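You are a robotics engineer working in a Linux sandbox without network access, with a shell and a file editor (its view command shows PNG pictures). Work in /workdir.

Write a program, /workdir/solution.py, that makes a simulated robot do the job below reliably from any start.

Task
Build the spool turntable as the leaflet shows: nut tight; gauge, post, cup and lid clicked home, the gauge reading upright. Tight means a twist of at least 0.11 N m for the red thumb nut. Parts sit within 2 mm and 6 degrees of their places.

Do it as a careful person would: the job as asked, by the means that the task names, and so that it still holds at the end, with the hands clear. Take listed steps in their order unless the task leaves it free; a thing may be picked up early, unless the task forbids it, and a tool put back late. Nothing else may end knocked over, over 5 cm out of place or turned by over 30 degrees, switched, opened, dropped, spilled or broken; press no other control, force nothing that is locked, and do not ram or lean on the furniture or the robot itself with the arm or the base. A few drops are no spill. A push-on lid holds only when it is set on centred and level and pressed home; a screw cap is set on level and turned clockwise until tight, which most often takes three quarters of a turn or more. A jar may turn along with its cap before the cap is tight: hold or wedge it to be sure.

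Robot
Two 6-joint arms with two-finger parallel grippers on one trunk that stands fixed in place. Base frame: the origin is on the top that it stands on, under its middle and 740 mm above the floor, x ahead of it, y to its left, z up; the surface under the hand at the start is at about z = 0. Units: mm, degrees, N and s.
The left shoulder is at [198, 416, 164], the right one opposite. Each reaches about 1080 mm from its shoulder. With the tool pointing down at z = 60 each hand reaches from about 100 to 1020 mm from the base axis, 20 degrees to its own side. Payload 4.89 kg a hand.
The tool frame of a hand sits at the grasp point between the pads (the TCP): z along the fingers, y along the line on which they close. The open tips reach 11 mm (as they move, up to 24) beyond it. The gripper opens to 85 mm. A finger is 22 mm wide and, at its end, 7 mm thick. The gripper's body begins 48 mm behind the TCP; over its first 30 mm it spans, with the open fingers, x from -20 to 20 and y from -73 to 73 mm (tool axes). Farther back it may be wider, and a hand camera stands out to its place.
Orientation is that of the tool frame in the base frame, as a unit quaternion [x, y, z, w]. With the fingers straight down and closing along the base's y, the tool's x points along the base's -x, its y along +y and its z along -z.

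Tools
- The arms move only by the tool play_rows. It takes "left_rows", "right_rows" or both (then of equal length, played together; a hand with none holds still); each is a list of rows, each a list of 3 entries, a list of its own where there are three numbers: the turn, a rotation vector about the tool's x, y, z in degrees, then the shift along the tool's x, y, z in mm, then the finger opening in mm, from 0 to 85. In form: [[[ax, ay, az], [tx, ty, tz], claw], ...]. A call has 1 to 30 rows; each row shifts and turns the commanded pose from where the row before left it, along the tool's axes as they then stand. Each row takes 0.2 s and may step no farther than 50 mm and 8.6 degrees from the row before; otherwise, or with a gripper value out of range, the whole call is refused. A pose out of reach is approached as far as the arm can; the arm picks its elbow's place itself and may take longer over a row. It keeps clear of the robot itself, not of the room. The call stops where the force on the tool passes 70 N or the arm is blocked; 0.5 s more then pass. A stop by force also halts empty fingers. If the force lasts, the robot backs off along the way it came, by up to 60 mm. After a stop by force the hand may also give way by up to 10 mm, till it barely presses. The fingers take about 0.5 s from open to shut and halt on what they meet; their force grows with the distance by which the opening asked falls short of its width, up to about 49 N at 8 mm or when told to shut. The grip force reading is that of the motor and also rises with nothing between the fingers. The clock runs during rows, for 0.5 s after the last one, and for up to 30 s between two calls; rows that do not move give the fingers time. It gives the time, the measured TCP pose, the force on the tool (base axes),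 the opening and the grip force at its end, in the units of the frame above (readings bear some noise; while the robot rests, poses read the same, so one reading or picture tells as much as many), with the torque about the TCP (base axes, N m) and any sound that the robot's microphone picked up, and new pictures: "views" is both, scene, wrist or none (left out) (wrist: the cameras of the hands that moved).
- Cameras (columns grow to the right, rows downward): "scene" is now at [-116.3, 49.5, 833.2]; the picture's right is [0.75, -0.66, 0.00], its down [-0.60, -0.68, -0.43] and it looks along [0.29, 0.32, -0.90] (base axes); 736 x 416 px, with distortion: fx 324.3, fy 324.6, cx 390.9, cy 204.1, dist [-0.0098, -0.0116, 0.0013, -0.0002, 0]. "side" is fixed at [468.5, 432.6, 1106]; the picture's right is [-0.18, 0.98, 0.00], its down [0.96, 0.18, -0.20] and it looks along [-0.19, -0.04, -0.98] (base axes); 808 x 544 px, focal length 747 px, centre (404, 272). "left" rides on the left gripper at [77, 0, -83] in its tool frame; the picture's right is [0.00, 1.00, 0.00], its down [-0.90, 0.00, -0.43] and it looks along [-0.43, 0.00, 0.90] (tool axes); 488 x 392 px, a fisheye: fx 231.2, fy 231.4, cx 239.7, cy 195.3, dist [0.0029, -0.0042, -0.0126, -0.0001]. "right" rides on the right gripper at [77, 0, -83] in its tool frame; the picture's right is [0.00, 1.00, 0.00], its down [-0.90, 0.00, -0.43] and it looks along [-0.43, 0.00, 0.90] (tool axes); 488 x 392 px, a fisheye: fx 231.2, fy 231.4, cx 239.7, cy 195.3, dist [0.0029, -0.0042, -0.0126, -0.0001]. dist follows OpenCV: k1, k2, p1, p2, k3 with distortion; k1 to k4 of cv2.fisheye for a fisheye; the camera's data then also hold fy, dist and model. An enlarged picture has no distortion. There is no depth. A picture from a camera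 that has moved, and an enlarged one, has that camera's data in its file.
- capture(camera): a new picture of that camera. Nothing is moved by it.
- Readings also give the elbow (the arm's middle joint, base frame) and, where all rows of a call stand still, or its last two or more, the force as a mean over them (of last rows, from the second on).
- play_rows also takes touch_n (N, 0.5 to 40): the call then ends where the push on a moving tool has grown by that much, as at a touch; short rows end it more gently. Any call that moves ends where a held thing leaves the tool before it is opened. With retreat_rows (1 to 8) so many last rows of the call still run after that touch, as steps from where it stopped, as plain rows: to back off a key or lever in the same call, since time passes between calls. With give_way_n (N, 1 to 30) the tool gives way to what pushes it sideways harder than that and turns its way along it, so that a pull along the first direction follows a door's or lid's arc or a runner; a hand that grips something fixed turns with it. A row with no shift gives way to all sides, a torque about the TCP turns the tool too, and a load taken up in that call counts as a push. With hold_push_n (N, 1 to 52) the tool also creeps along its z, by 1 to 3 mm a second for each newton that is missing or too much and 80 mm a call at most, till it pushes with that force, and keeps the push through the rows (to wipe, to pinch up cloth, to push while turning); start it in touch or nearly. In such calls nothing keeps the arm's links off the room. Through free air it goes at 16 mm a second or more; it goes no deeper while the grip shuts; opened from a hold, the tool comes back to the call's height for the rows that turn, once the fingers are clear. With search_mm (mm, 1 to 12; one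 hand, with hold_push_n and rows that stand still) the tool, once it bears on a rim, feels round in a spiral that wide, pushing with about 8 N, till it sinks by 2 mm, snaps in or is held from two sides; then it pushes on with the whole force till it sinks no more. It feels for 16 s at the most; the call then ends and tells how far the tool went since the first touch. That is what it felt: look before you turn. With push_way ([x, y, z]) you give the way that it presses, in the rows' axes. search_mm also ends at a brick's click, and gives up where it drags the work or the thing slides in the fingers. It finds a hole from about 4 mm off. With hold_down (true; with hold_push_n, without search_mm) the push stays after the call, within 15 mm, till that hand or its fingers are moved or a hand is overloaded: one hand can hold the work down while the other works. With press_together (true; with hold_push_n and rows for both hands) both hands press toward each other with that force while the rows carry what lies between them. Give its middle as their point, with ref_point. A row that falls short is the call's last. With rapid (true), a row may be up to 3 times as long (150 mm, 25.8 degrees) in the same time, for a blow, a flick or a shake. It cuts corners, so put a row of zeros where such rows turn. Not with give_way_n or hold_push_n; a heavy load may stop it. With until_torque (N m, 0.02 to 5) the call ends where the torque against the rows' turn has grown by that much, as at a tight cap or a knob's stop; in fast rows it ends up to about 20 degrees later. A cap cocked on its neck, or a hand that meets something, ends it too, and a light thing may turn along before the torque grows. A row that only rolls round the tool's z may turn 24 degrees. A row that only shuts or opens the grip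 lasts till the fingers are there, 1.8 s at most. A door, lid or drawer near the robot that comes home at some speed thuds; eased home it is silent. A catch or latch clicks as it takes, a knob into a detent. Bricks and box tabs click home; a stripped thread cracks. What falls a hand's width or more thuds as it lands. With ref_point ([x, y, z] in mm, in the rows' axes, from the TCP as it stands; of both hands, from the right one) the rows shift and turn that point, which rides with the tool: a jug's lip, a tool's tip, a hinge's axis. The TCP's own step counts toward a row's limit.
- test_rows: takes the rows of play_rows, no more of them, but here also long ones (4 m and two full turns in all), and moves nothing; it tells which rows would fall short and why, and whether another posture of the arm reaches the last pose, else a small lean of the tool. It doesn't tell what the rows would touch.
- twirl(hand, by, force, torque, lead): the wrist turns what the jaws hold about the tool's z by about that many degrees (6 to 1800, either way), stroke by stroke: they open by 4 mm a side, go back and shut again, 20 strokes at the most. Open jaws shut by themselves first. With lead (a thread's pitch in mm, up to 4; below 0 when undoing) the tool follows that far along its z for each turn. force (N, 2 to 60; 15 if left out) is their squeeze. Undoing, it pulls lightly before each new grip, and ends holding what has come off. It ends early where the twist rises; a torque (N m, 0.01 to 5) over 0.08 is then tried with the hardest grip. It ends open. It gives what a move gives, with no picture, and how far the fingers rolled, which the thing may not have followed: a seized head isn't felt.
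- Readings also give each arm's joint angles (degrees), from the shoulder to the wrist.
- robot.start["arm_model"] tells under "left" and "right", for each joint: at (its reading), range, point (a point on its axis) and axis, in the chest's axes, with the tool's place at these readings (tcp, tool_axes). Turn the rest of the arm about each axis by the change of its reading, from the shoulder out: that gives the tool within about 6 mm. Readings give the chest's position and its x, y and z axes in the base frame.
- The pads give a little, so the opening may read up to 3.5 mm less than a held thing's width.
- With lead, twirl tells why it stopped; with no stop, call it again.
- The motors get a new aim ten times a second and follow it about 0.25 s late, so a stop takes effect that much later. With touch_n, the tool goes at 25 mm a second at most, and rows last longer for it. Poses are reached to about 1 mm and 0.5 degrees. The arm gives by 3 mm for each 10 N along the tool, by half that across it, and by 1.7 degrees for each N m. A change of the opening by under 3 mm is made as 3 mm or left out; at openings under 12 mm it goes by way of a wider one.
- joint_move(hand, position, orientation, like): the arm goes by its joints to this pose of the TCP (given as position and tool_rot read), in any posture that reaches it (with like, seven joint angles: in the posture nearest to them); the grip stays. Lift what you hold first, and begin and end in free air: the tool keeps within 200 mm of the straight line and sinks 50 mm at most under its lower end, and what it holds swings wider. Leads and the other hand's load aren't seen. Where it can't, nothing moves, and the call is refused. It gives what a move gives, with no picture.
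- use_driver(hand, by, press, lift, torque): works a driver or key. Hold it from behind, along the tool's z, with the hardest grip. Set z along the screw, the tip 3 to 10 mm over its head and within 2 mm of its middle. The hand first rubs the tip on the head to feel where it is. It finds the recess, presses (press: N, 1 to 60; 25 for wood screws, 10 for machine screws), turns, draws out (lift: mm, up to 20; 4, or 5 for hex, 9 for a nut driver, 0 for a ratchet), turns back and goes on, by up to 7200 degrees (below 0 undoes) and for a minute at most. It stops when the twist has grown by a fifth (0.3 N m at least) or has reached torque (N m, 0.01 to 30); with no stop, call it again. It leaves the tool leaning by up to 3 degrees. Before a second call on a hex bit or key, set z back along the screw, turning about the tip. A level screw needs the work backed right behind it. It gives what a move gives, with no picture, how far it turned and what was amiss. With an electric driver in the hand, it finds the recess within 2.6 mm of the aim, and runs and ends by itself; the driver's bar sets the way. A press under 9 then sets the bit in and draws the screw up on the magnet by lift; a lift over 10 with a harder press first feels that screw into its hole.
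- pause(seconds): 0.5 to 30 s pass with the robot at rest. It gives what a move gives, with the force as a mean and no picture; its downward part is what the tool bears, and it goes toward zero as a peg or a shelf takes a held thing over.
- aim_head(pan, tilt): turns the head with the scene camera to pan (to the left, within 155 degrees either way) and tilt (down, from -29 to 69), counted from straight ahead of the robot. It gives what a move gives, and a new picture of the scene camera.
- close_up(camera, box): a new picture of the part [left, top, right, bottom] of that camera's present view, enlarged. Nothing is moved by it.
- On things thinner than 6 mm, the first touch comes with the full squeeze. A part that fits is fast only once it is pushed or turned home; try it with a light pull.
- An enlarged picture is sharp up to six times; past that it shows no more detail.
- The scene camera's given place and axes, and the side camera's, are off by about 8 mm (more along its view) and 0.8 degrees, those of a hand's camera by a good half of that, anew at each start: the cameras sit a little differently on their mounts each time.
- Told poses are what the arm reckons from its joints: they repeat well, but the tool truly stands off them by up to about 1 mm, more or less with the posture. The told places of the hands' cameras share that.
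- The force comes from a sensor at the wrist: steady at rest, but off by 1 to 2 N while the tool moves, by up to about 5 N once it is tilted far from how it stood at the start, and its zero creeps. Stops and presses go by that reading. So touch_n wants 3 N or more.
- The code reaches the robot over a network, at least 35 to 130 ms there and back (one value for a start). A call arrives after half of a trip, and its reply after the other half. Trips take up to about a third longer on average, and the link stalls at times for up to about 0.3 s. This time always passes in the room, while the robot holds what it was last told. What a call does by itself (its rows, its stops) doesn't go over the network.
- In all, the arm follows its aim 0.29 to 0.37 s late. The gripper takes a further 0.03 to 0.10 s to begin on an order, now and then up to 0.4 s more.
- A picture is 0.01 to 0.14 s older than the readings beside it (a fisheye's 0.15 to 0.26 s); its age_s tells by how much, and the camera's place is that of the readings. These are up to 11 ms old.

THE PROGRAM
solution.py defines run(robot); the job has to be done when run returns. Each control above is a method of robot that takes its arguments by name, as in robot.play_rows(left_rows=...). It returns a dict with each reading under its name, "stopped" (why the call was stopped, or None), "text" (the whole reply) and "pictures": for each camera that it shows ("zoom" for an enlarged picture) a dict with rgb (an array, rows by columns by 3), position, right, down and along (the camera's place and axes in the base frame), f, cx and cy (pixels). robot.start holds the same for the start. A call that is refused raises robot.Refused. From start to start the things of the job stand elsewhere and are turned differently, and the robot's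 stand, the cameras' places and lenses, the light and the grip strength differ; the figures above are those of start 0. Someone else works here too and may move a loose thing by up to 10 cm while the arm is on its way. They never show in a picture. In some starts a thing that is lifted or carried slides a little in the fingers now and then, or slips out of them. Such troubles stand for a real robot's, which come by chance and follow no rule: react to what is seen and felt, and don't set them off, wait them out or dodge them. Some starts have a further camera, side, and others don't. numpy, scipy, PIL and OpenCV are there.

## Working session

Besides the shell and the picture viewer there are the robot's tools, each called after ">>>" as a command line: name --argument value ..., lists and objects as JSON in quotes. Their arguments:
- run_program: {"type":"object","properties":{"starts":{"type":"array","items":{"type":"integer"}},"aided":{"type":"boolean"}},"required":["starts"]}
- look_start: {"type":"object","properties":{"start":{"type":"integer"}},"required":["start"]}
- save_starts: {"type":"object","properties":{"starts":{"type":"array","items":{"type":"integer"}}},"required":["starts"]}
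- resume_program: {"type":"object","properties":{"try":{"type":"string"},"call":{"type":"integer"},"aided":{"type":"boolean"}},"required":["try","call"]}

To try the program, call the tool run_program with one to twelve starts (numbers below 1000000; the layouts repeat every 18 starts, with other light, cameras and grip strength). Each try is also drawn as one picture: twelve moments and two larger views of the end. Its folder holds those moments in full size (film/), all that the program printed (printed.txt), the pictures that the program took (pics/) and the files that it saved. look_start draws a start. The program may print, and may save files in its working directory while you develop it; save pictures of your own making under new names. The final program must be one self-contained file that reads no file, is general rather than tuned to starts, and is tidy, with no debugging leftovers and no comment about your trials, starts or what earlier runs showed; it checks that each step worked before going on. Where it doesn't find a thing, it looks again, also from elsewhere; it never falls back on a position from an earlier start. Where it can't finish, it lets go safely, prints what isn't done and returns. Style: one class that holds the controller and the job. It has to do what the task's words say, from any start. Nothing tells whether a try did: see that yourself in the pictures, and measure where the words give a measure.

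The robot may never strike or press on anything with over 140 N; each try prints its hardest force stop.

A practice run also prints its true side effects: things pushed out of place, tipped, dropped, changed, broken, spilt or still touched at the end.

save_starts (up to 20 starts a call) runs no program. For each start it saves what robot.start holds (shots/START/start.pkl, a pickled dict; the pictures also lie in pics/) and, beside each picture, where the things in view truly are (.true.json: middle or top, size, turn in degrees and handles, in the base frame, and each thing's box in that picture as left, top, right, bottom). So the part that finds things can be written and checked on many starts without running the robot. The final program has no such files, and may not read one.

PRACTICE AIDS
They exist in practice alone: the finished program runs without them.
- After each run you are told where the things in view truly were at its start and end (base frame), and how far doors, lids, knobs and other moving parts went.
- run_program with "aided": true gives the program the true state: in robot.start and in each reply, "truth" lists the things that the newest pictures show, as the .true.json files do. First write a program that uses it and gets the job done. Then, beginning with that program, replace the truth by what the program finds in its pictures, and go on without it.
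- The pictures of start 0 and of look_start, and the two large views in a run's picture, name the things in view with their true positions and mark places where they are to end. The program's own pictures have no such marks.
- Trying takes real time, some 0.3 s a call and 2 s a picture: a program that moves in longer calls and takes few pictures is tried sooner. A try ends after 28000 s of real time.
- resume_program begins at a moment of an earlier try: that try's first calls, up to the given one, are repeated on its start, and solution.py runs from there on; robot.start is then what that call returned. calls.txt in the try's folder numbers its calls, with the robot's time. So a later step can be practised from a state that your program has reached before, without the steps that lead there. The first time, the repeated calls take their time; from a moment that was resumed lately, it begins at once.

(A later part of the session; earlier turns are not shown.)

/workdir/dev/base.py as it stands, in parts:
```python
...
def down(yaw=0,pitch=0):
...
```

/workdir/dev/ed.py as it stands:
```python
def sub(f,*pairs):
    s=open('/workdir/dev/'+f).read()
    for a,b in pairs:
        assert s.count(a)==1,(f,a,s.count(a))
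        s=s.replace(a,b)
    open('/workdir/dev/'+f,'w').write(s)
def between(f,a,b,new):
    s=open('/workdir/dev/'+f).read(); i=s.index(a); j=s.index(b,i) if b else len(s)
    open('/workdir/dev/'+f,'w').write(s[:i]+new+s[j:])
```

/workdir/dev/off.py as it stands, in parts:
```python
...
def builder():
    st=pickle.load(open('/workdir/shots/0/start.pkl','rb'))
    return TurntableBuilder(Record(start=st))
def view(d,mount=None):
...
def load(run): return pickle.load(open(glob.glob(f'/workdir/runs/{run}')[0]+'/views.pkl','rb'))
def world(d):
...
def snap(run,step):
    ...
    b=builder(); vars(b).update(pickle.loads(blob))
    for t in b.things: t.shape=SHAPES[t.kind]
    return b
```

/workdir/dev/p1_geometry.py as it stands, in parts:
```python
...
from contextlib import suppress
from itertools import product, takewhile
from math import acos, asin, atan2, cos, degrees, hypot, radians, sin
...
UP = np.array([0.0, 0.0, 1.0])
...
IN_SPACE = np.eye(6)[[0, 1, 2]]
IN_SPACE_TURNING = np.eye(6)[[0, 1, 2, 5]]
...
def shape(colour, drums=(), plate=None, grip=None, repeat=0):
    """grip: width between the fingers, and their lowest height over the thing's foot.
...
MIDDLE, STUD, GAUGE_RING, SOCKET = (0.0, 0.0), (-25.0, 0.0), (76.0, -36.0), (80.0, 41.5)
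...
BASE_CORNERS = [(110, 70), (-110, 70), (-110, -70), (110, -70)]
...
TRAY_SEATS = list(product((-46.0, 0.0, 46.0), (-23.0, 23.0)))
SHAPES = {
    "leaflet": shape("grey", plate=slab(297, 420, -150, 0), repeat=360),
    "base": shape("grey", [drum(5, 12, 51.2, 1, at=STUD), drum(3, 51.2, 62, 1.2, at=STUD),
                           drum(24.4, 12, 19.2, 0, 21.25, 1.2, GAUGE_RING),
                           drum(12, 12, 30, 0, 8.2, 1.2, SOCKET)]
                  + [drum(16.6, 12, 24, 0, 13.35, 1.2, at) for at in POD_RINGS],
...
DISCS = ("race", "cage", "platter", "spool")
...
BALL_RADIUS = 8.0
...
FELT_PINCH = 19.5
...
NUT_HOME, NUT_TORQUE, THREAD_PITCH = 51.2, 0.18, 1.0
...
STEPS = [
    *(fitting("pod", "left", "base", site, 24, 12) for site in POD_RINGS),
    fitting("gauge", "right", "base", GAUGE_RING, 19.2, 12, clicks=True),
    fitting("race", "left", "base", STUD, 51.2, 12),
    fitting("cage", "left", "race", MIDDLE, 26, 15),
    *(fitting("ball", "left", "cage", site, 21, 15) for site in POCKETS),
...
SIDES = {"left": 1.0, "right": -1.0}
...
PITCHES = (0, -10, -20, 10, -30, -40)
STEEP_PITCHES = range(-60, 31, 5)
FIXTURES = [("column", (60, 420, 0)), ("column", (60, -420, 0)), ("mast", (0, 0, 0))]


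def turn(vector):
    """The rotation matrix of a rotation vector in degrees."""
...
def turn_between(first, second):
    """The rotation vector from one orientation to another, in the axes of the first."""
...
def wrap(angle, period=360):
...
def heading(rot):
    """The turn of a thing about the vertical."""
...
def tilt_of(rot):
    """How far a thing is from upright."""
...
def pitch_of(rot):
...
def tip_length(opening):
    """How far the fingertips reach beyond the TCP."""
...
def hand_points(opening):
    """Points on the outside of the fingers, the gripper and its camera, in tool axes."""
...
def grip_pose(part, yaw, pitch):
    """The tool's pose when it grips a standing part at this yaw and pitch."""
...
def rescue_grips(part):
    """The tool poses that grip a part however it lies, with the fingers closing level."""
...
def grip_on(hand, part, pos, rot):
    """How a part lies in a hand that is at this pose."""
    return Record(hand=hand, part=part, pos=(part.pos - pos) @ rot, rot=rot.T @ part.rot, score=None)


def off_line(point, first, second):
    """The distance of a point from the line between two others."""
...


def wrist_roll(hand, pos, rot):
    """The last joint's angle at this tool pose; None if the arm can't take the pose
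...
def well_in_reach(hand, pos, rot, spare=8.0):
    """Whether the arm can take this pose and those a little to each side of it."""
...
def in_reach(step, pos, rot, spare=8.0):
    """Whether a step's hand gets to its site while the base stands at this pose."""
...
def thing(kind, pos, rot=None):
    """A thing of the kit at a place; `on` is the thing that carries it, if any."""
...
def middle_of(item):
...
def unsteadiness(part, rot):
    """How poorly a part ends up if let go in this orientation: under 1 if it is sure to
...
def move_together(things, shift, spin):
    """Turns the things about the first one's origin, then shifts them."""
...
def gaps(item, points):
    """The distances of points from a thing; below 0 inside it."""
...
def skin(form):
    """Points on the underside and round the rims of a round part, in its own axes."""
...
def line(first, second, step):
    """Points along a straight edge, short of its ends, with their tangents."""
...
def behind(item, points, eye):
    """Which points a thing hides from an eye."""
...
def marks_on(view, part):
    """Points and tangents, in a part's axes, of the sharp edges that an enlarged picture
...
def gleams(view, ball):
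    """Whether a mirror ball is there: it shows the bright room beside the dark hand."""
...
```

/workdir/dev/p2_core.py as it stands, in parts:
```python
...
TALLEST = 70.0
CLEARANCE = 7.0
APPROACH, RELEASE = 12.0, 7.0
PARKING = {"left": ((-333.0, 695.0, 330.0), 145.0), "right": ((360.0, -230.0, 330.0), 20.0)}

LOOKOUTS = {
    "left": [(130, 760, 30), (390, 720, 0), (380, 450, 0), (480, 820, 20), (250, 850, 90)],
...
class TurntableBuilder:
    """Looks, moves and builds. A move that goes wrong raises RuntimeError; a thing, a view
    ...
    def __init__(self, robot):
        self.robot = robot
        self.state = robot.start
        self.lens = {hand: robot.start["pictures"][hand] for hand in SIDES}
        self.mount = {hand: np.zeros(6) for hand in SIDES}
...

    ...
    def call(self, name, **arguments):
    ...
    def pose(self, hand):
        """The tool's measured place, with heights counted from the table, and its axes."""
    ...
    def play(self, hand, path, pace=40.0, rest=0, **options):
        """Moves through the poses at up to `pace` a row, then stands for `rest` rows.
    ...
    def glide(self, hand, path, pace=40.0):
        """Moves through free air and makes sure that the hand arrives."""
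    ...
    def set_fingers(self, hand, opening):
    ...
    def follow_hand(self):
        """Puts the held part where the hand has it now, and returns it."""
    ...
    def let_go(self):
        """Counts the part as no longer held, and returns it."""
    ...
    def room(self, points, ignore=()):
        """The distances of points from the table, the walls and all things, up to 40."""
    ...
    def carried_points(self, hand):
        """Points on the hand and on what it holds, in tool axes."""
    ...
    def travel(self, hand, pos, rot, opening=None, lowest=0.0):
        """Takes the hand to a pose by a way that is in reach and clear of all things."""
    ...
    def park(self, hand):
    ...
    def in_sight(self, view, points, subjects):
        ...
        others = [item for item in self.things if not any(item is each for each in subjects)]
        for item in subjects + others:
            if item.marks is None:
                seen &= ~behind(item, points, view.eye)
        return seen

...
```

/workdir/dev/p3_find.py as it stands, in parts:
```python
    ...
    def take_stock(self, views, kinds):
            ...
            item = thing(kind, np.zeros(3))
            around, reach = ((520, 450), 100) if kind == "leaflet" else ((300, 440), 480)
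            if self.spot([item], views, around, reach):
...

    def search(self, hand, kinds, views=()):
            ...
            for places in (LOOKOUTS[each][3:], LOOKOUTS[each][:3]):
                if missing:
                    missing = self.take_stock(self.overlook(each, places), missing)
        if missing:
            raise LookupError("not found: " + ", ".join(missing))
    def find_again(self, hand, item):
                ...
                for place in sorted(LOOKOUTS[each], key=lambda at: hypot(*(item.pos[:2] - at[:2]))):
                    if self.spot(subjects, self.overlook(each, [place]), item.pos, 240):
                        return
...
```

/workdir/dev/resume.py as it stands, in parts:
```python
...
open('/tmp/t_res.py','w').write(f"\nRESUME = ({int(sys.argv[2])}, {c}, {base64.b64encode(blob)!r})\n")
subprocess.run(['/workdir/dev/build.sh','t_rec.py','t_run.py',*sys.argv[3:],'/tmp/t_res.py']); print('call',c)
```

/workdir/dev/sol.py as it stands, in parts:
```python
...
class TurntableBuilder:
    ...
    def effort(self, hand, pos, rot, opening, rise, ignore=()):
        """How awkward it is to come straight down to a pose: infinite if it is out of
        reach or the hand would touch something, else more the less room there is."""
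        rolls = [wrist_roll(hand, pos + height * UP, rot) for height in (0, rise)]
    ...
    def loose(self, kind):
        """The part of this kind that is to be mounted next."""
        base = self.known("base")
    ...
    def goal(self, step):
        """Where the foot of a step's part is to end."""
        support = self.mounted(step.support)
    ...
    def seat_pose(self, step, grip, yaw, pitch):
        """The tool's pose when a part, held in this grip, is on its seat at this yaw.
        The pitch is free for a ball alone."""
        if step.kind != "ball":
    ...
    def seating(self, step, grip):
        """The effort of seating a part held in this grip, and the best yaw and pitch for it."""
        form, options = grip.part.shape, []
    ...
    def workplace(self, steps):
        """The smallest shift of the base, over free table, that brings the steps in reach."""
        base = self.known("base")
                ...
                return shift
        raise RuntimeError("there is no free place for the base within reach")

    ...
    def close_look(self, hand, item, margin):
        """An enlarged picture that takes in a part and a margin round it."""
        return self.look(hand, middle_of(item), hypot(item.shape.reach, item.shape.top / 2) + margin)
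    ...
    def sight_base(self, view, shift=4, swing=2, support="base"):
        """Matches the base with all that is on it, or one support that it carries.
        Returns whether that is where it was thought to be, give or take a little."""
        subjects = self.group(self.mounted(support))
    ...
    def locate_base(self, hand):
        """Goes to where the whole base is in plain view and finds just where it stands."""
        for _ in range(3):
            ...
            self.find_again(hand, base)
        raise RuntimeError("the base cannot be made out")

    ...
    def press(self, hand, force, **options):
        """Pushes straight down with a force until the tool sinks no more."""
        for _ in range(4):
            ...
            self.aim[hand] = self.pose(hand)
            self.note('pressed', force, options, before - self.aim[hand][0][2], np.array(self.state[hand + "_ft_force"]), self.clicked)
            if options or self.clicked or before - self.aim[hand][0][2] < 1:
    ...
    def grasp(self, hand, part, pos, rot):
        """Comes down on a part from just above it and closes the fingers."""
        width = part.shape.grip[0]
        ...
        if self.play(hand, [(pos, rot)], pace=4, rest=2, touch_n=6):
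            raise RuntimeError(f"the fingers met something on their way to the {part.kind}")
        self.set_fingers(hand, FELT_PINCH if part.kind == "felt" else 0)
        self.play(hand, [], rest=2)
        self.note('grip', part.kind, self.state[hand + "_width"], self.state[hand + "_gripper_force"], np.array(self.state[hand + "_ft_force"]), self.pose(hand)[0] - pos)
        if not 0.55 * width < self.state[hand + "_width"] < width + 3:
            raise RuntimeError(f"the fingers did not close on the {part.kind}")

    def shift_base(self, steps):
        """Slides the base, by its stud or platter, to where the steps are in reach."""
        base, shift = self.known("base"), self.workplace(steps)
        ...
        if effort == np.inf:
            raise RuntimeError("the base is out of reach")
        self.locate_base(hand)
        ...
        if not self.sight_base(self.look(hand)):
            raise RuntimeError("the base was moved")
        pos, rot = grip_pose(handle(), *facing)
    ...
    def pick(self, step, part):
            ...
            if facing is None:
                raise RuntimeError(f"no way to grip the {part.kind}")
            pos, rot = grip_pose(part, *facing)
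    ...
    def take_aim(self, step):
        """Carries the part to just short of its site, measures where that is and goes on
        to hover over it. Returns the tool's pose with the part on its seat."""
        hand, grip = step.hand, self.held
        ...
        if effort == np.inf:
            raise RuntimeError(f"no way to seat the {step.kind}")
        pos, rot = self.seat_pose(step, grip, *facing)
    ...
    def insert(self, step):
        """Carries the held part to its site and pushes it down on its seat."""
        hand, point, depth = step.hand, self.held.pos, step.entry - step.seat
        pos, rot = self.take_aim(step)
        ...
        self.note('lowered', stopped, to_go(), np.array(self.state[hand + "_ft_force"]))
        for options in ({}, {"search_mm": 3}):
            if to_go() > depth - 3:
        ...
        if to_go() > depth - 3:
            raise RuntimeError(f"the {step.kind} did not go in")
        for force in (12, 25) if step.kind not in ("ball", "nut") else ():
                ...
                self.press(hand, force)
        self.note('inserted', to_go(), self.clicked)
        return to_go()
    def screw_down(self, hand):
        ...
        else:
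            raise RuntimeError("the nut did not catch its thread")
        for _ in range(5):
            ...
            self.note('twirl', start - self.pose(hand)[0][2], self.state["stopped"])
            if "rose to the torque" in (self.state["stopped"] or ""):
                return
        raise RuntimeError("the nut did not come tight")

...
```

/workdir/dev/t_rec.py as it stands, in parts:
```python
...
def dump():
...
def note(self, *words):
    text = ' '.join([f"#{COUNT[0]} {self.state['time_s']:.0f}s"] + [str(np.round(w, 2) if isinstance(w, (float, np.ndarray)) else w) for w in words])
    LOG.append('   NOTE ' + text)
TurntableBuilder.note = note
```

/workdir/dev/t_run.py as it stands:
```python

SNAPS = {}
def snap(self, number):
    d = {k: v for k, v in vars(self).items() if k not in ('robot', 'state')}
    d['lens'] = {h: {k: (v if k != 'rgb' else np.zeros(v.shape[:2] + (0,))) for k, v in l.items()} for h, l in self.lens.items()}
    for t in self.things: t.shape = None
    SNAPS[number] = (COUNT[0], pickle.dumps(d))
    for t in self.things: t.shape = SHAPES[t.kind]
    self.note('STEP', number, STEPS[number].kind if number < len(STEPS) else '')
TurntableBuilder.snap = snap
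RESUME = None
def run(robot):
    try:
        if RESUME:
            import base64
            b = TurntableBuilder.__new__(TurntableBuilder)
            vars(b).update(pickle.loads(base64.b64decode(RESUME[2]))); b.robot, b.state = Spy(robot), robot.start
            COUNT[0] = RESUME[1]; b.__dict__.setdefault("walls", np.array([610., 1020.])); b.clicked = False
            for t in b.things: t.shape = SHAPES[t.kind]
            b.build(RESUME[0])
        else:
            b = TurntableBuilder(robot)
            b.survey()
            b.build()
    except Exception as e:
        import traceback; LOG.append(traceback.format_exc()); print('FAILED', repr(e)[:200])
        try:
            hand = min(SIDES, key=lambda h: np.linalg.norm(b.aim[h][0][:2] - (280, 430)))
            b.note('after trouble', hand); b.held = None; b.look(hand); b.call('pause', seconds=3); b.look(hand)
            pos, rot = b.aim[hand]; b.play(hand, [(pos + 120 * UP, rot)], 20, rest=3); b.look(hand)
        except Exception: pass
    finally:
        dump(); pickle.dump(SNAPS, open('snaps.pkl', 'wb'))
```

```bash
cd /workdir/dev && cat > /tmp/e1.py <<'EOF'
import sys; sys.path.insert(0,'/workdir/dev')
from ed import *
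sub('p1_geometry.py',
('''def off_line(point''','''def resting_pitch(grip):
    """The tool's pitch at which a held part is best stood on the table, and how poorly."""
    part = grip.part
    body = skin(part.shape) @ grip.rot.T + grip.pos
    fingers = hand_points(part.shape.grip[0] + RELEASE)
    options = []
    for pitch in STEEP_PITCHES:
        rot = stance(0, pitch)
        drop = max(0.0, (body @ rot[2]).min() - (fingers @ rot[2]).min())
        lean = 0.0 if part.kind == "ball" else unsteadiness(part, rot @ grip.rot)
        options.append((lean + drop / 8 + abs(pitch) / 400, pitch))
    return min(options)[::-1]


def off_line(point'''),
('''STEEP_PITCHES = range(-60, 31, 5)
''','''STEEP_PITCHES = range(-60, 31, 5)
APPROACH, RELEASE = 12.0, 7.0
'''),
('''    return Record(hand=hand, part=part, pos=(part.pos - pos) @ rot, rot=rot.T @ part.rot, score=None)''',
'''    return Record(hand=hand, part=part, pos=(part.pos - pos) @ rot, rot=rot.T @ part.rot,
                  origin=part.pos.copy(), score=None)'''))
sub('p2_core.py',
('''APPROACH, RELEASE = 12.0, 7.0
''','''ATTEMPTS = 10
'''),
('''        for item in subjects + others:
            if item.marks is None:
                seen &= ~behind(item, points, view.eye)
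''','''        for item in [each for each in subjects if each.marks is None] + others:
            seen &= ~behind(item, points, view.eye)
'''),
('''        self.robot = robot
''','''        self.robot = robot
        self.troubles = (RuntimeError, LookupError, robot.Refused)
'''))
sub('p3_find.py',
('''        if missing:
            raise LookupError("not found: " + ", ".join(missing))
''','''        for kind in missing:
            if kind in ("leaflet", "base", "tray"):
                raise LookupError(f"the {kind} is not to be seen")
            self.hunt(hand, thing(kind, (*TABLE_MIDDLE, 0)))
'''),
('''else ((300, 440), 480)''','''else (TABLE_MIDDLE, 480)'''),
('''item.pos, 240):''','''item.pos, 140):'''))
sub('p2_core.py',('''LOOKOUTS = {''','''TABLE_MIDDLE = (300, 440)
FREE_PLACES = list(product(range(100, 461, 20), range(-40, 861, 20)))
LOOKOUTS = {'''))
EOF
python3 /tmp/e1.py
cat > p4_job.py <<'EOF'

    # ----------------------------------------------------------------------- planning

    def effort(self, hand, pos, rot, opening, rise, ignore=()):
        """How awkward it is to come straight down to a pose: infinite if it is out of
        reach or the hand would touch something, else more the less room there is."""
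        rolls = [wrist_roll(hand, pos + height * UP, rot) for height in (0, rise)]
        if None in rolls:
            return np.inf
        points = hand_points(opening) @ rot.T + pos
        exact, raised = self.room(np.array([points, points + 9 * UP]), ignore).min(1)
        if min(exact, raised) < 0.4:
            return np.inf
        return (20 / min(raised, 10) + abs(rolls[0]) / 90 + abs(pitch_of(rot)) / 15
                + 2 * (not well_in_reach(hand, pos, rot)))

    def mounted(self, kind):
        return next((item for item in self.group(self.known("base")) if item.kind == kind), None)

    def loose(self, kind):
        """The part of this kind that is to be mounted next."""
        base = self.known("base")
        parts = [item for item in self.things if item.kind == kind and item.on is not base]
        return min(parts, key=lambda item: np.linalg.norm(item.pos - base.pos))

    def goal(self, step):
        """Where the foot of a step's part is to end."""
        support = self.mounted(step.support)
        return np.array([*(support.pos + support.rot @ (*step.site, 0))[:2], step.seat])

    def on_site(self, step, part):
        """Whether a part stands in a step's site, though maybe not quite down."""
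        miss = part.pos - self.goal(step)
        askew = wrap(heading(part.rot) - heading(self.known("base").rot), part.shape.repeat or 1)
        return (hypot(*miss[:2]) < 3 and -8 < miss[2] < max(step.entry - step.seat - 3, 4)
                and tilt_of(part.rot) < 6 and abs(askew) < 4.5)

    def seat_pose(self, step, grip, yaw, pitch):
        """The tool's pose when a part, held in this grip, is on its seat at this yaw.
        The pitch is free for a ball alone."""
        if step.kind != "ball":
            rot = self.known("base").rot @ turn([0, 0, yaw]) @ grip.rot.T
            return self.goal(step) - rot @ grip.pos, rot
        rot = stance(yaw, pitch)
        pos = self.goal(step) + BALL_RADIUS * UP - rot @ (grip.pos + BALL_RADIUS * grip.rot[:, 2])
        lowest = (hand_points(2 * BALL_RADIUS) @ rot[2]).min() + pos[2]
        return pos + max(0, step.entry + 1.5 - lowest) * UP, rot

    def seating(self, step, grip):
        """The effort of seating a part held in this grip, and the best yaw and pitch for it."""
        form, options = grip.part.shape, []
        for facing in product(range(0, 360, form.repeat or 15), PITCHES if step.kind == "ball" else [0]):
            pos, rot = self.seat_pose(step, grip, *facing)
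            lookout = pos + turn([0, 0, heading(rot)]) @ (form.reach + 30, 0, step.hover - step.seat)
            effort = self.effort(step.hand, pos, rot, form.grip[0] + RELEASE,
                                 step.hover - step.seat, [grip.part])
            options.append((effort + 1.5 * (not well_in_reach(step.hand, lookout, rot)), facing))
        return min(options)

    def plan(self, step, part):
        """The yaw and pitch at which a part is most easily both picked up and seated;
        None if it doesn't stand upright or there is no such grip."""
        if tilt_of(part.rot) > 1:
            return None
        best, least = None, np.inf
        for pitch in (0,) if step.kind == "nut" else PITCHES:
            seatings = {}
            for yaw in range(0, 360, 15):
                pos, rot = grip_pose(part, yaw, pitch)
                effort = self.effort(step.hand, pos, rot, part.shape.grip[0] + APPROACH, TALLEST, [part])
                effort += abs(pitch) / 3 * (part.kind == "ball")
                if effort < least:
                    key = yaw % (part.shape.repeat or 15)
                    if key not in seatings:
                        seatings[key] = self.seating(step, grip_on(step.hand, part, pos, rot))[0]
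                    if effort + seatings[key] < least:
                        best, least = (yaw, pitch), effort + seatings[key]
        self.note('plan', step.kind, best, float(least))
        return best

    def workplace(self, steps):
        """The smallest shift of the base, over free table, that brings the steps in reach."""
        base = self.known("base")
        subjects = self.group(base)
        rim = np.vstack([line((*first, 6), (*second, 6), 8)[0] for first, second in
                         zip(BASE_CORNERS, np.roll(BASE_CORNERS, 1, 0))]) @ base.rot.T + base.pos
        others = [item for item in self.things if all(item is not each for each in subjects)]
        shifts = [np.array([x, y, 0.0]) for x, y in product(range(-160, 161, 8), repeat=2)]

        def gap(shift):
            return min(gaps(item, rim + shift - [0, 0, 4]).min() for item in others)

        for wanted, shift in sorted(product((20, 3), shifts),
                                    key=lambda each: np.linalg.norm(each[1]) - 1.5 * each[0]):
            if (gap(shift) > wanted
                    and all(in_reach(step, base.pos + shift, base.rot, 16) for step in steps)
                    and all(gap(share * shift) > min(3, gap(0 * shift) - 1)
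                            for share in np.linspace(0, 1, 8))):
                return shift
        raise LookupError("there is no free place for the base within reach")

    def resting_poses(self, step, grip):
        """Tool poses that stand a held part on a free place, near where it was taken from,
        at which the step's hand can take it again."""
        part, tray = grip.part, self.known("tray")
        if part.kind == "ball":
            places = np.c_[TRAY_SEATS, np.full(len(TRAY_SEATS), tray.shape.plate.top)] @ tray.rot.T + tray.pos
        else:
            places = np.c_[[grip.origin[:2], *FREE_PLACES], np.zeros(len(FREE_PLACES) + 1)]
        others = [item for item in self.things if item is not part and (item is not tray or part.kind != "ball")]
        space = np.min([gaps(item, places + 4 * UP) for item in others], axis=0) - part.shape.reach
        costs = np.linalg.norm(places - grip.origin, axis=1) + 6 * (40 - space).clip(0)
        pitch = resting_pitch(grip)[0]
        points = np.vstack([skin(part.shape) @ grip.rot.T + grip.pos,
                            hand_points(part.shape.grip[0] + RELEASE) + [0, 0, 1]])
        height = -(points @ stance(0, pitch)[2]).min()
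        for place in places[[k for k in np.argsort(costs) if space[k] > 4]]:
            poses = [(place - rot @ grip.pos * [1, 1, 0] + height * UP, rot)
                     for rot in (stance(yaw, pitch) for yaw in range(0, 360, 30))]
            efforts = [self.effort(grip.hand, pos + UP, rot, part.shape.grip[0] + RELEASE, TALLEST, [part])
                       + np.linalg.norm(turn_between(self.aim[grip.hand][1], rot)) / 90 for pos, rot in poses]
            if min(efforts) < np.inf and in_reach(step, place - np.r_[step.where, step.seat], np.eye(3)):
                yield poses[np.argmin(efforts)]

    # ----------------------------------------------------------------------- checking

    def close_look(self, hand, item, margin):
        """An enlarged picture that takes in a part and a margin round it."""
        return self.look(hand, middle_of(item), hypot(item.shape.reach, item.shape.top / 2) + margin)

    def sight(self, hand, part, shift):
        """Matches a standing part, with the tray if that carries it, in a close picture.
        Returns whether it is there."""
        subjects = self.group(part.on or part)
        before = subjects[0].pos, subjects[0].rot
        view = self.close_look(hand, part, shift + 4)
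        score = self.fit_on_table(view, subjects, shift)
        there = score > 0.2 and gleams(view, part) if part.kind == "ball" else score > 0.38
        self.note('sight', part.kind, score, there, subjects[0].pos - before[0], heading(part.rot))
        if not there:
            move_together(subjects, before[0] - subjects[0].pos, before[1] @ subjects[0].rot.T)
        return there

    def sight_base(self, view, shift=4, swing=2, support="base"):
        """Matches the base with all that is on it, or one support that it carries.
        Returns whether that is where it was thought to be, give or take a little."""
        subjects = self.group(self.mounted(support))
        before = subjects[0].pos, subjects[0].rot
        score = self.fit_on_table(view, subjects, shift, swing)
        self.note('base' if view.dist is not None else 'support', score, (subjects[0].pos - before[0]) @ view.rot, subjects[0].pos, heading(subjects[0].rot))
        if score < 0.22:
            move_together(subjects, before[0] - subjects[0].pos, before[1] @ subjects[0].rot.T)
        return score >= 0.22

    def locate_base(self, hand):
        """Goes to where the whole base is in plain view and finds just where it stands."""
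        for _ in range(3):
            base = self.known("base")
            self.bring_in(hand)
            self.travel(hand, *self.vantage(hand, base.pos + 40 * UP, 0, -15, 110), 85, TALLEST + 45)
            if self.sight_base(self.look(hand), 10, 5):
                return
            self.find_again(hand, base)
        raise LookupError("the base cannot be made out")

    def steady(self):
        """Whether the held part lies in the fingers as it did at the first such look.
        A small slide is measured and allowed for; a ball finds its pocket anyway."""
        grip, part = self.held, self.follow_hand()
        if part.kind == "ball":
            return True
        view = self.close_look(grip.hand, part, 8)
        if part.marks is None:
            part.marks = marks_on(view, part)
            grip.score = self.agreement(view, [part])
            self.note('marks', len(part.marks[0]), grip.score)
            return True
        still = self.agreement(view, [part])
        ways = np.zeros((3, 6))
        ways[0, :3], ways[1, :3], ways[2, 3:] = view.rot[:, 0], view.rot[:, 2], view.rot[:, 1]
        moved = self.match([view], [part], ways, (3, 3, 6))
        seen = grip_on(grip.hand, part, view.pos, view.rot)
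        self.note('in hand', still / grip.score, moved / grip.score, seen.pos - grip.pos, turn_between(grip.rot.T, seen.rot.T)[1], self.state[grip.hand + '_width'])
        if moved > max(0.75 * grip.score, still + 0.07):
            self.note('SLID')
            grip.pos, grip.rot = seen.pos, seen.rot
            return True
        self.follow_hand()
        return still > 0.45 * grip.score

    def check_grip(self):
        if not self.steady():
            raise RuntimeError(f"the {self.held.part.kind} has slid in the fingers")

    def seen_on_site(self, step, part):
        """Whether a close picture shows a part on the site where it was put."""
        self.sight_base(self.look(step.hand))
        view, before = self.close_look(step.hand, part, 8), (part.pos, part.rot)
        if part.kind == "ball":
            self.note('placed', gleams(view, part), self.agreement(view, [part]))
            return gleams(view, part)
        ways, spans = (IN_SPACE_TURNING, (2, 2, 3, 6)) if part.shape.repeat else (IN_SPACE, (2, 2, 3))
        score = self.match([view], [part], ways, spans)
        there = score > 0.33 and self.on_site(step, part)
        self.note('placed', score, there, (part.pos - before[0]) @ view.rot, wrap(heading(part.rot) - heading(before[1])))
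        part.pos, part.rot = before
        return there

    # ----------------------------------------------------------------------- handling

    def come_down(self, hand, pos, rot, height, point):
        """Lowers the tool to a pose, or until it touches something.
        From `height` on, a point of the tool keeps exactly over its place."""
        target = pos + rot @ point
        stopped = self.play(hand, [(pos + height * UP, rot)], pace=4, rest=3, touch_n=6)
        here, axes = self.pose(hand)
        miss = (target - here - axes @ point) * [1, 1, 0]
        if not stopped and np.linalg.norm(miss) > 0.4:
            pos = pos + miss
            stopped = self.play(hand, [(pos + height * UP, rot)], rest=3)
        if not stopped:
            self.play(hand, [(pos, rot)], pace=3, rest=2, touch_n=5)

    def press(self, hand, force, **options):
        """Pushes straight down with a force until the tool sinks no more."""
        for _ in range(5):
            before, clicked = self.pose(hand)[0][2], self.clicked
            self.play(hand, [], rest=8, hold_push_n=force, push_way=(-self.aim[hand][1][2]).tolist(), **options)
            self.aim[hand] = self.pose(hand)
            self.note('pressed', force, options, before - self.aim[hand][0][2], np.array(self.state[hand + "_ft_force"]), self.clicked)
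            if options or self.clicked != clicked or before - self.aim[hand][0][2] < 1:
                return

    def rise(self, hand, height):
        pos, rot = self.aim[hand]
        self.glide(hand, [(pos + height * UP, rot)], 12)

    def grasp(self, hand, part, pos, rot):
        """Comes down on a part from just above it and closes the fingers."""
        width, pinch = part.shape.grip[0], FELT_PINCH if part.kind == "felt" else 0
        self.glide(hand, [(np.array([*pos[:2], self.aim[hand][0][2] - 6]), rot)])
        if self.play(hand, [(pos, rot)], pace=4, rest=2, touch_n=6):
            raise RuntimeError(f"the fingers met something on their way to the {part.kind}")
        self.set_fingers(hand, pinch)
        self.play(hand, [], rest=2)
        self.note('grip', part.kind, self.state[hand + "_width"], self.state[hand + "_gripper_force"], np.array(self.state[hand + "_ft_force"]), self.pose(hand)[0] - pos)
        if not max(0.55 * width, pinch + 0.3) < self.state[hand + "_width"] < width + 3:
            raise RuntimeError(f"the fingers did not close on the {part.kind}")

    def shift_base(self, steps):
        """Slides the base, by its stud or platter, to where the steps are in reach."""
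        base, shift = self.known("base"), self.workplace(steps)

        def handle():
            return self.mounted("platter") or thing("stud", base.pos + base.rot @ (*STUD, 0))

        opening, options = handle().shape.grip[0] + 20, []
        for hand, yaw, pitch in product(SIDES, range(0, 360, 15), (20, *PITCHES)):
            pos, rot = grip_pose(handle(), yaw, pitch)
            if well_in_reach(hand, pos + shift, rot):
                effort = self.effort(hand, pos, rot, opening, 50, [handle()])
                options.append((effort + 3 * (hand != steps[0].hand), hand, (yaw, pitch)))
        effort, hand, facing = min(options, default=(np.inf, None, None))
        self.note('shift', shift, hand, facing, float(effort))
        if effort == np.inf:
            raise LookupError("the base is out of reach")
        self.locate_base(hand)
        pos, rot = grip_pose(handle(), *facing)
        self.travel(hand, pos + 45 * UP, rot, opening, TALLEST + 25)
        if not self.sight_base(self.look(hand)):
            raise RuntimeError("the base was moved")
        pos, rot = grip_pose(handle(), *facing)
        self.grasp(hand, handle(), pos, rot)
        stopped = self.play(hand, [(pos + shift, rot)], pace=5, rest=2, touch_n=25)
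        move_together(self.group(base), (self.pose(hand)[0] - pos) * [1, 1, 0], np.eye(3))
        self.note('shifted', stopped, np.array(self.state[hand + "_ft_force"]))
        self.set_fingers(hand, opening)
        self.rise(hand, 45)

    def hover_over(self, step, part):
        """Takes the open hand to just above the best grip on a part; returns that grip's
        yaw and pitch."""
        facing, (width, low) = self.plan(step, part), part.shape.grip
        if facing is None:
            raise LookupError(f"no way to grip the {part.kind}")
        pos, rot = grip_pose(part, *facing)
        self.travel(step.hand, pos + (part.shape.top - low + 16) * UP, rot, width + APPROACH, TALLEST + 25)
        return facing

    def pick(self, step, part):
        """Grips a standing part and measures how it lies in the hand."""
        for _ in range(3):
            facing, expected = self.hover_over(step, part), heading(part.rot)
            if not self.sight(step.hand, part, 7):
                raise LookupError(f"the {part.kind} is not where it was")
            if abs(wrap(heading(part.rot) - expected, part.shape.repeat or 1)) < 10:
                break
        self.grasp(step.hand, part, *grip_pose(part, *facing))
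        if part.kind != "ball":
            self.sight(step.hand, part, 2.5)
        part.on, self.held = None, grip_on(step.hand, part, *self.pose(step.hand))
        self.check_grip()

    def take_aim(self, step):
        """Carries the part to just short of its site, measures where that is and goes on
        to hover over it. Returns the tool's pose with the part on its seat."""
        hand, grip = step.hand, self.held
        effort, facing = self.seating(step, grip)
        if effort == np.inf:
            raise LookupError(f"no way to seat the {step.kind}")
        pos, rot = self.seat_pose(step, grip, *facing)
        lift, reach = (step.hover - step.seat) * UP, grip.part.shape.reach
        points = self.carried_points(hand) @ rot.T
        stops = [pos + lift + turn([0, 0, heading(rot)]) @ (distance, 0, rise)
                 for distance in (reach + 30, reach + 15, 15, 0) for rise in (0, 15, 30)]
        self.travel(hand, next((stop for stop in stops if well_in_reach(hand, stop, rot) and self.room(
            points + stop, [grip.part]).min() > CLEARANCE), pos + lift), rot)
        self.check_grip()
        if not self.sight_base(self.look(hand)):
            raise RuntimeError("the base was moved")
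        wide = step.support in DISCS
        view = self.look(hand, self.goal(step) + (step.entry - step.seat) * UP, 60 if wide else 32)
        self.sight_base(view, 3, 4 if step.support == "cage" else 0, step.support)
        pos, rot = self.seat_pose(step, grip, *facing)
        self.travel(hand, pos + lift, rot)
        self.check_grip()
        return self.seat_pose(step, grip, *facing)

    def insert(self, step):
        """Carries the held part to its site and pushes it down on its seat.
        Returns whether it is surely home."""
        hand, depth = step.hand, step.entry - step.seat
        pos, rot = self.take_aim(step)

        def to_go():
            return self.follow_hand().pos[2] - step.seat

        self.come_down(hand, pos - 0.5 * UP, rot, depth + 3.5, self.held.pos)
        self.note('lowered', self.state["stopped"], to_go(), np.array(self.state[hand + "_ft_force"]))
        if step.kind == "ball":
            return True
        for options in ({}, {"search_mm": 3}):
            if to_go() > depth - 3:
                self.check_grip()
                self.press(hand, 8, **options)
        if to_go() > depth - 3:
            raise RuntimeError(f"the {step.kind} did not go in")
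        if step.kind == "nut":
            self.start_thread(hand)
            return False
        for force in (12, 25, 38):
            if not self.clicked if step.clicks else to_go() > 1.2:
                self.press(hand, force)
        self.note('inserted', to_go(), self.clicked)
        return self.clicked if step.clicks else self.steady() and to_go() <= 1.2

    def start_thread(self, hand):
        """Turns the held nut under a light push until a light pull finds that it has caught."""
        rot = self.aim[hand][1]
        for back in (0, -100, -100):
            pos = self.aim[hand][0]
            self.play(hand, [(pos, rot), (pos, rot @ turn([0, 0, back]))])
            self.play(hand, [(pos, rot), (pos, rot @ turn([0, 0, 100]))], hold_push_n=6, until_torque=NUT_TORQUE)
            pos, axes = self.aim[hand] = self.pose(hand)
            self.play(hand, [(pos + 3.5 * UP, axes)], pace=1, rest=2)
            stopped = self.play(hand, [(pos + 7.5 * UP, axes)], pace=0.5, rest=2, touch_n=3)
            self.note('caught', stopped, self.pose(hand)[0] - pos, np.array(self.state[hand + "_ft_force"]))
            if stopped or self.pose(hand)[0][2] - pos[2] < 2:
                return
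        raise RuntimeError("the nut did not catch its thread")

    def tighten(self, hand):
        """Turns the nut between the fingers until the twist rises."""
        for _ in range(5):
            self.call("twirl", hand=hand, by=1080, force=30, torque=NUT_TORQUE, lead=THREAD_PITCH)
            self.aim[hand] = self.pose(hand)
            self.note('twirl', self.pose(hand)[0], self.state["stopped"])
            if self.state["stopped"]:
                break
        if "rose to the torque" not in (self.state["stopped"] or ""):
            raise RuntimeError("the nut did not come tight")

    def push_home(self, step, part):
        """Presses on a part's top with the fingertips, as hard as need be, and makes sure
        that it has clicked or is down on its seat."""
        hand, rot = step.hand, self.aim[step.hand][1]
        opening = min(85, max(0, 2 * max(part.shape.drums, key=lambda d: d.top).radius - 12))
        self.set_fingers(hand, opening)
        point = np.array([11 * np.clip(pitch_of(rot) / 5, -1, 1), 0, tip_length(opening)])
        pos = part.pos + part.shape.top * UP - rot @ point
        self.glide(hand, [(np.array([*pos[:2], self.aim[hand][0][2]]), rot)], 12)
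        self.play(hand, [(pos, rot)], pace=3, rest=2, touch_n=5)
        for force in (36, 52) if step.clicks else (10,) if step.kind in ("nut", "felt") else (10, 36):
            self.press(hand, force)
            home = self.clicked if step.clicks else self.pose(hand)[0][2] - pos[2] < 1.5
            if home:
                break
        self.note('pushed', self.pose(hand)[0] - pos, self.clicked)
        self.rise(hand, 20)
        if not home:
            raise RuntimeError(f"the {part.kind} is not down on its seat")

    def finish(self, step, part, home):
        """With the fingers round a part on its site: tightens it if it is the nut, lets go
        and makes sure that it is home."""
        base = self.known("base")
        part.pos, part.rot, part.on = self.goal(step), base.rot, base
        if step.kind == "nut":
            self.tighten(step.hand)
            part.pos[2] = NUT_HOME
        self.set_fingers(step.hand, part.shape.grip[0] + RELEASE)
        self.rise(step.hand, part.shape.top - part.shape.grip[1] + 16)
        if not self.seen_on_site(step, part) and not (step.clicks and self.clicked):
            raise RuntimeError(f"the {part.kind} is not on its site")
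        if not home:
            self.push_home(step, part)

    # ----------------------------------------------------------------------- recovering

    def put_down(self, step):
        """Stands the held part on a free place, feeling for the table, and lets go."""
        hand = self.held.hand
        self.rise(hand, 15)
        for pos, rot in islice(self.resting_poses(step, self.held), 12):
            with suppress(LookupError):
                self.travel(hand, pos + 25 * UP, rot, lowest=pos[2] + 25)
                self.play(hand, [(pos - 12 * UP, rot)], pace=2, touch_n=4)
                self.note('put down', pos, pitch_of(rot), self.pose(hand)[0] - pos)
                self.let_go()
                return
        raise LookupError(f"there is no free place for the {self.held.part.kind}")

    def back_off(self, step):
        """Gets the hands empty and clear after a trouble."""
        if self.held and step.clicks and self.clicked:
            self.let_go()
        if self.held:
            self.put_down(step)
        for hand in SIDES:
            if self.aim[hand][0][2] < TALLEST + 55:
                self.set_fingers(hand, max(self.opening[hand], self.state[hand + "_width"] + RELEASE))
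                self.rise(hand, TALLEST + 55 - self.aim[hand][0][2])

    def take_up(self, step, part):
        """Grips a part that lies awry, or that the step's hand can't take as it stands,
        so that it can be stood up elsewhere."""
        opening, options = part.shape.grip[0] + APPROACH, []
        for hand, (pos, rot) in product(SIDES, rescue_grips(part)):
            effort = self.effort(hand, pos, rot, opening, TALLEST, [part])
            if effort < np.inf:
                poorly = resting_pitch(grip_on(hand, part, pos, rot))[1]
                options.append((effort + 20 * poorly + 4 * (hand != step.hand), hand, pos, rot))
        for effort, hand, pos, rot in sorted(options, key=lambda each: each[0])[:8]:
            with suppress(LookupError):
                self.note('take up', hand, heading(rot), pitch_of(rot), float(effort))
                self.bring_in(hand)
                self.travel(hand, pos + 35 * UP, rot, opening, TALLEST + 25)
                self.grasp(hand, part, pos, rot)
                part.on, self.held = None, grip_on(hand, part, *self.pose(hand))
                return
        raise LookupError(f"no way to grip the {part.kind}")

    def recover(self, steps, part):
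        """After a trouble, finds the part and sees to it that it can be picked up again.
        If it is in the site of one of the steps already, returns that step."""
        step = steps[0]
        for _ in range(4):
            self.back_off(step)
            self.locate_base(step.hand)
            if step.clicks and self.clicked:
                part.pos, part.rot = self.goal(step), self.known("base").rot
                return step
            if part.on and part.on.kind == "tray":
                self.find_again(step.hand, part.on)
            part.on, middle = None, middle_of(part)
            guesses = [np.array([*middle[:2], self.surface(middle[None])[0][0] + part.shape.top / 2])]
            if hypot(*(middle - self.goal(step))[:2]) < 15:
                guesses.insert(0, self.goal(step) + part.shape.top / 2 * UP)
            self.hunt(step.hand, part, guesses)
            site = next((each for each in steps if each.kind == part.kind and self.on_site(each, part)), None)
            if site or self.plan(step, part):
                return site
            self.take_up(step, part)
        raise RuntimeError(f"the {part.kind} could not be stood up")

    # ----------------------------------------------------------------------- building

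    def get_ready(self, steps):
        """Brings in the next step's hand, and the base into its reach."""
        hand, base = steps[0].hand, self.known("base")
        if np.linalg.norm(self.aim[hand][0] - PARKING[hand][0]) < 5 or len(steps) == len(STEPS):
            self.locate_base(hand)
        if not all(in_reach(each, base.pos, base.rot) for each in takewhile(lambda each: each.hand == hand, steps)):
            self.shift_base(steps)
            self.locate_base(hand)

    def mount_next(self, steps):
        """Mounts the part of the first of the steps, over and again if need be.
        Returns the step that was done: a dropped pod or ball may land in another site."""
        step, part, self.clicked = steps[0], self.loose(steps[0].kind), False
        for attempt in range(ATTEMPTS):
            try:
                site = self.recover(steps, part) if attempt else None
                if site and (site.kind == "ball" or site.clicks and self.clicked):
                    part.pos, part.on = self.goal(site), self.known("base")
                    return site
                if site:
                    self.grasp(site.hand, part, *grip_pose(part, *self.hover_over(site, part)))
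                    if site.kind == "nut" and part.pos[2] > site.seat - 1.5:
                        self.start_thread(site.hand)
                    self.finish(site, part, False)
                    return site
                self.get_ready(steps)
                self.pick(step, part)
                home = self.insert(step)
                self.finish(step, self.let_go(), home)
                return step
            except self.troubles as trouble:
                self.note('TROUBLE', trouble)
                if attempt == ATTEMPTS - 1:
                    raise

    def run(self, first=None):
        steps = STEPS[first or 0:]
        try:
            if first is None:
                self.survey()
            while steps:
                self.snap(len(STEPS) - len(steps))
                done = self.mount_next(steps)
                steps = [step for step in steps if step is not done]
        except self.troubles as trouble:
            self.note('GAVE UP', trouble)
            print(f"Stopped, as {trouble}. Not mounted: " + ", ".join(step.kind for step in steps))
            with suppress(*self.troubles):
                self.back_off(steps[0])
        for hand in SIDES:
            with suppress(*self.troubles):
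                self.park(hand)
EOF
python3 - <<'EOF'
import sys; sys.path.insert(0,'/workdir/dev')
from ed import *
sub('p1_geometry.py',('import product, takewhile','import islice, product, takewhile'))
sub('t_rec.py',('''    LOG.append('   NOTE ' + text)
''','''    LOG.append('   NOTE ' + text)
    if words[0] in ('TROUBLE', 'GAVE UP'):
        import traceback, sys
        tb = traceback.extract_tb(sys.exc_info()[2])
        LOG.append('   NOTE     at ' + ' > '.join(f'{f.name}:{f.lineno}' for f in tb) + ' ' + type(words[1]).__name__)
        TROUBLES.append(f"{self.state['time_s']:.0f}s {str(words[1])[:70]}")
        if len(TROUBLES) > 12: raise SystemError('too many troubles')
TROUBLES = []
'''))
open('/workdir/dev/t_run.py','w').write('''
SNAPS = {}
def snap(self, number):
    d = {k: v for k, v in vars(self).items() if k not in ('robot', 'state', 'troubles')}
    d['lens'] = {h: {k: (v if k != 'rgb' else np.zeros(v.shape[:2] + (0,))) for k, v in l.items()} for h, l in self.lens.items()}
    for t in self.things: t.shape = None
    SNAPS[number] = (COUNT[0], pickle.dumps(d))
    for t in self.things: t.shape = SHAPES[t.kind]
    self.note('STEP', number, STEPS[number].kind if number < len(STEPS) else '')
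    if number >= STOP: raise SystemExit
    self.number = number
TurntableBuilder.snap = snap
RESUME = None
STOP = 99
def run(robot):
    try:
        if RESUME:
            import base64
            b = TurntableBuilder.__new__(TurntableBuilder)
            vars(b).update(pickle.loads(base64.b64decode(RESUME[2]))); b.robot, b.state = Spy(robot), robot.start
            b.troubles = (RuntimeError, LookupError, robot.Refused)
            COUNT[0] = RESUME[1]; b.__dict__.setdefault("walls", np.array([610., 1020.])); b.clicked = False
            for t in b.things: t.shape = SHAPES[t.kind]; t.marks = None
            b.run(RESUME[0])
        else:
            b = TurntableBuilder(robot)
            b.run()
    except SystemExit: pass
    except Exception as e:
        import traceback; LOG.append(traceback.format_exc()); print('FAILED', repr(e)[:200])
    finally:
        print('troubles:', TROUBLES, 'cpu', round(time.process_time()))
        dump(); pickle.dump(SNAPS, open('snaps.pkl', 'wb'))
''')
sub('off.py',("for t in b.things: t.shape=SHAPES[t.kind]\n    return b","for t in b.things: t.shape=SHAPES[t.kind]; t.marks=None\n    return b"),("Record(start=st)","Record(start=st,Refused=ValueError)"))
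EOF
./build.sh t_rec.py t_run.py && python3 -m pyflakes sol.py 2>/dev/null | head
```

```text
(no output)
```

```bash
cd /workdir/dev && wc -l p*_*.py sol.py ../solution.py && grep -c "def mount_next" sol.py && python3 -c "import sol; print('ok')" && python3 -m pyflakes --version 2>&1 | head -1
```

```text
   627 p1_geometry.py
   308 p2_core.py
   306 p3_find.py
   539 p4_job.py
  1780 sol.py
  1860 ../solution.py
  5420 total
1
ok
python3.13: No module named pyflakes
```

```bash
cd /workdir/dev && cat > /tmp/c1.py <<'EOF'
import sys; sys.path.insert(0,'/workdir/dev')
from off import *
b=builder()
for run in sorted(glob.glob('/workdir/runs/02[0-6]_start*')):
    try: D=load(run.split('/')[-1])
    except Exception: continue
    out=[]
    for i,d in enumerate(D):
        if d['at'] is None or not 24<d['opening']<31 or any(h for *_,h in d['things']): continue
        b.things=world(d)
        balls=[t for t in b.things if t.kind=='ball' and np.linalg.norm(middle_of(t)-d['at'])<1.5 and t.on and t.on.kind=='tray']
        if not balls: continue
        v=view(d); p=balls[0]; p0=p.pos.copy()
        s=b.fit_on_table(v,b.group(p.on),7); g=gleams(v,p); p1=p.pos.copy()
        q=thing('ball',p0); s2=b.fit_on_table(v,[q],7)
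        out.append(f"{s:.2f}{'G' if g else '-'} d{np.linalg.norm(p1-q.pos):.1f}({s2:.2f})")
    if out: print(run[-12:],*out)
EOF
python3 /tmp/c1.py
```

```text
/020_start11 0.52G d0.1(0.61) 0.55G d0.2(0.66) 0.50G d0.7(0.57) 0.56G d0.4(0.62) 0.46G d0.5(0.57) 0.51G d0.4(0.60)
/021_start11 0.45G d0.7(0.52) 0.48G d0.4(0.52) 0.47G d0.8(0.54) 0.53G d0.2(0.58) 0.55G d0.1(0.63) 0.52G d0.3(0.63)
026_start110 0.31G d0.0(0.35) 0.31G d0.5(0.39) 0.32G d0.6(0.39) 0.31G d0.5(0.37)
026_start115 0.60G d0.5(0.64) 0.60G d0.1(0.65) 0.56G d0.6(0.63) 0.59G d0.0(0.64) 0.62G d0.4(0.67) 0.63G d0.2(0.70)
026_start117 0.42G d0.0(0.45) 0.51G d0.2(0.53)
```

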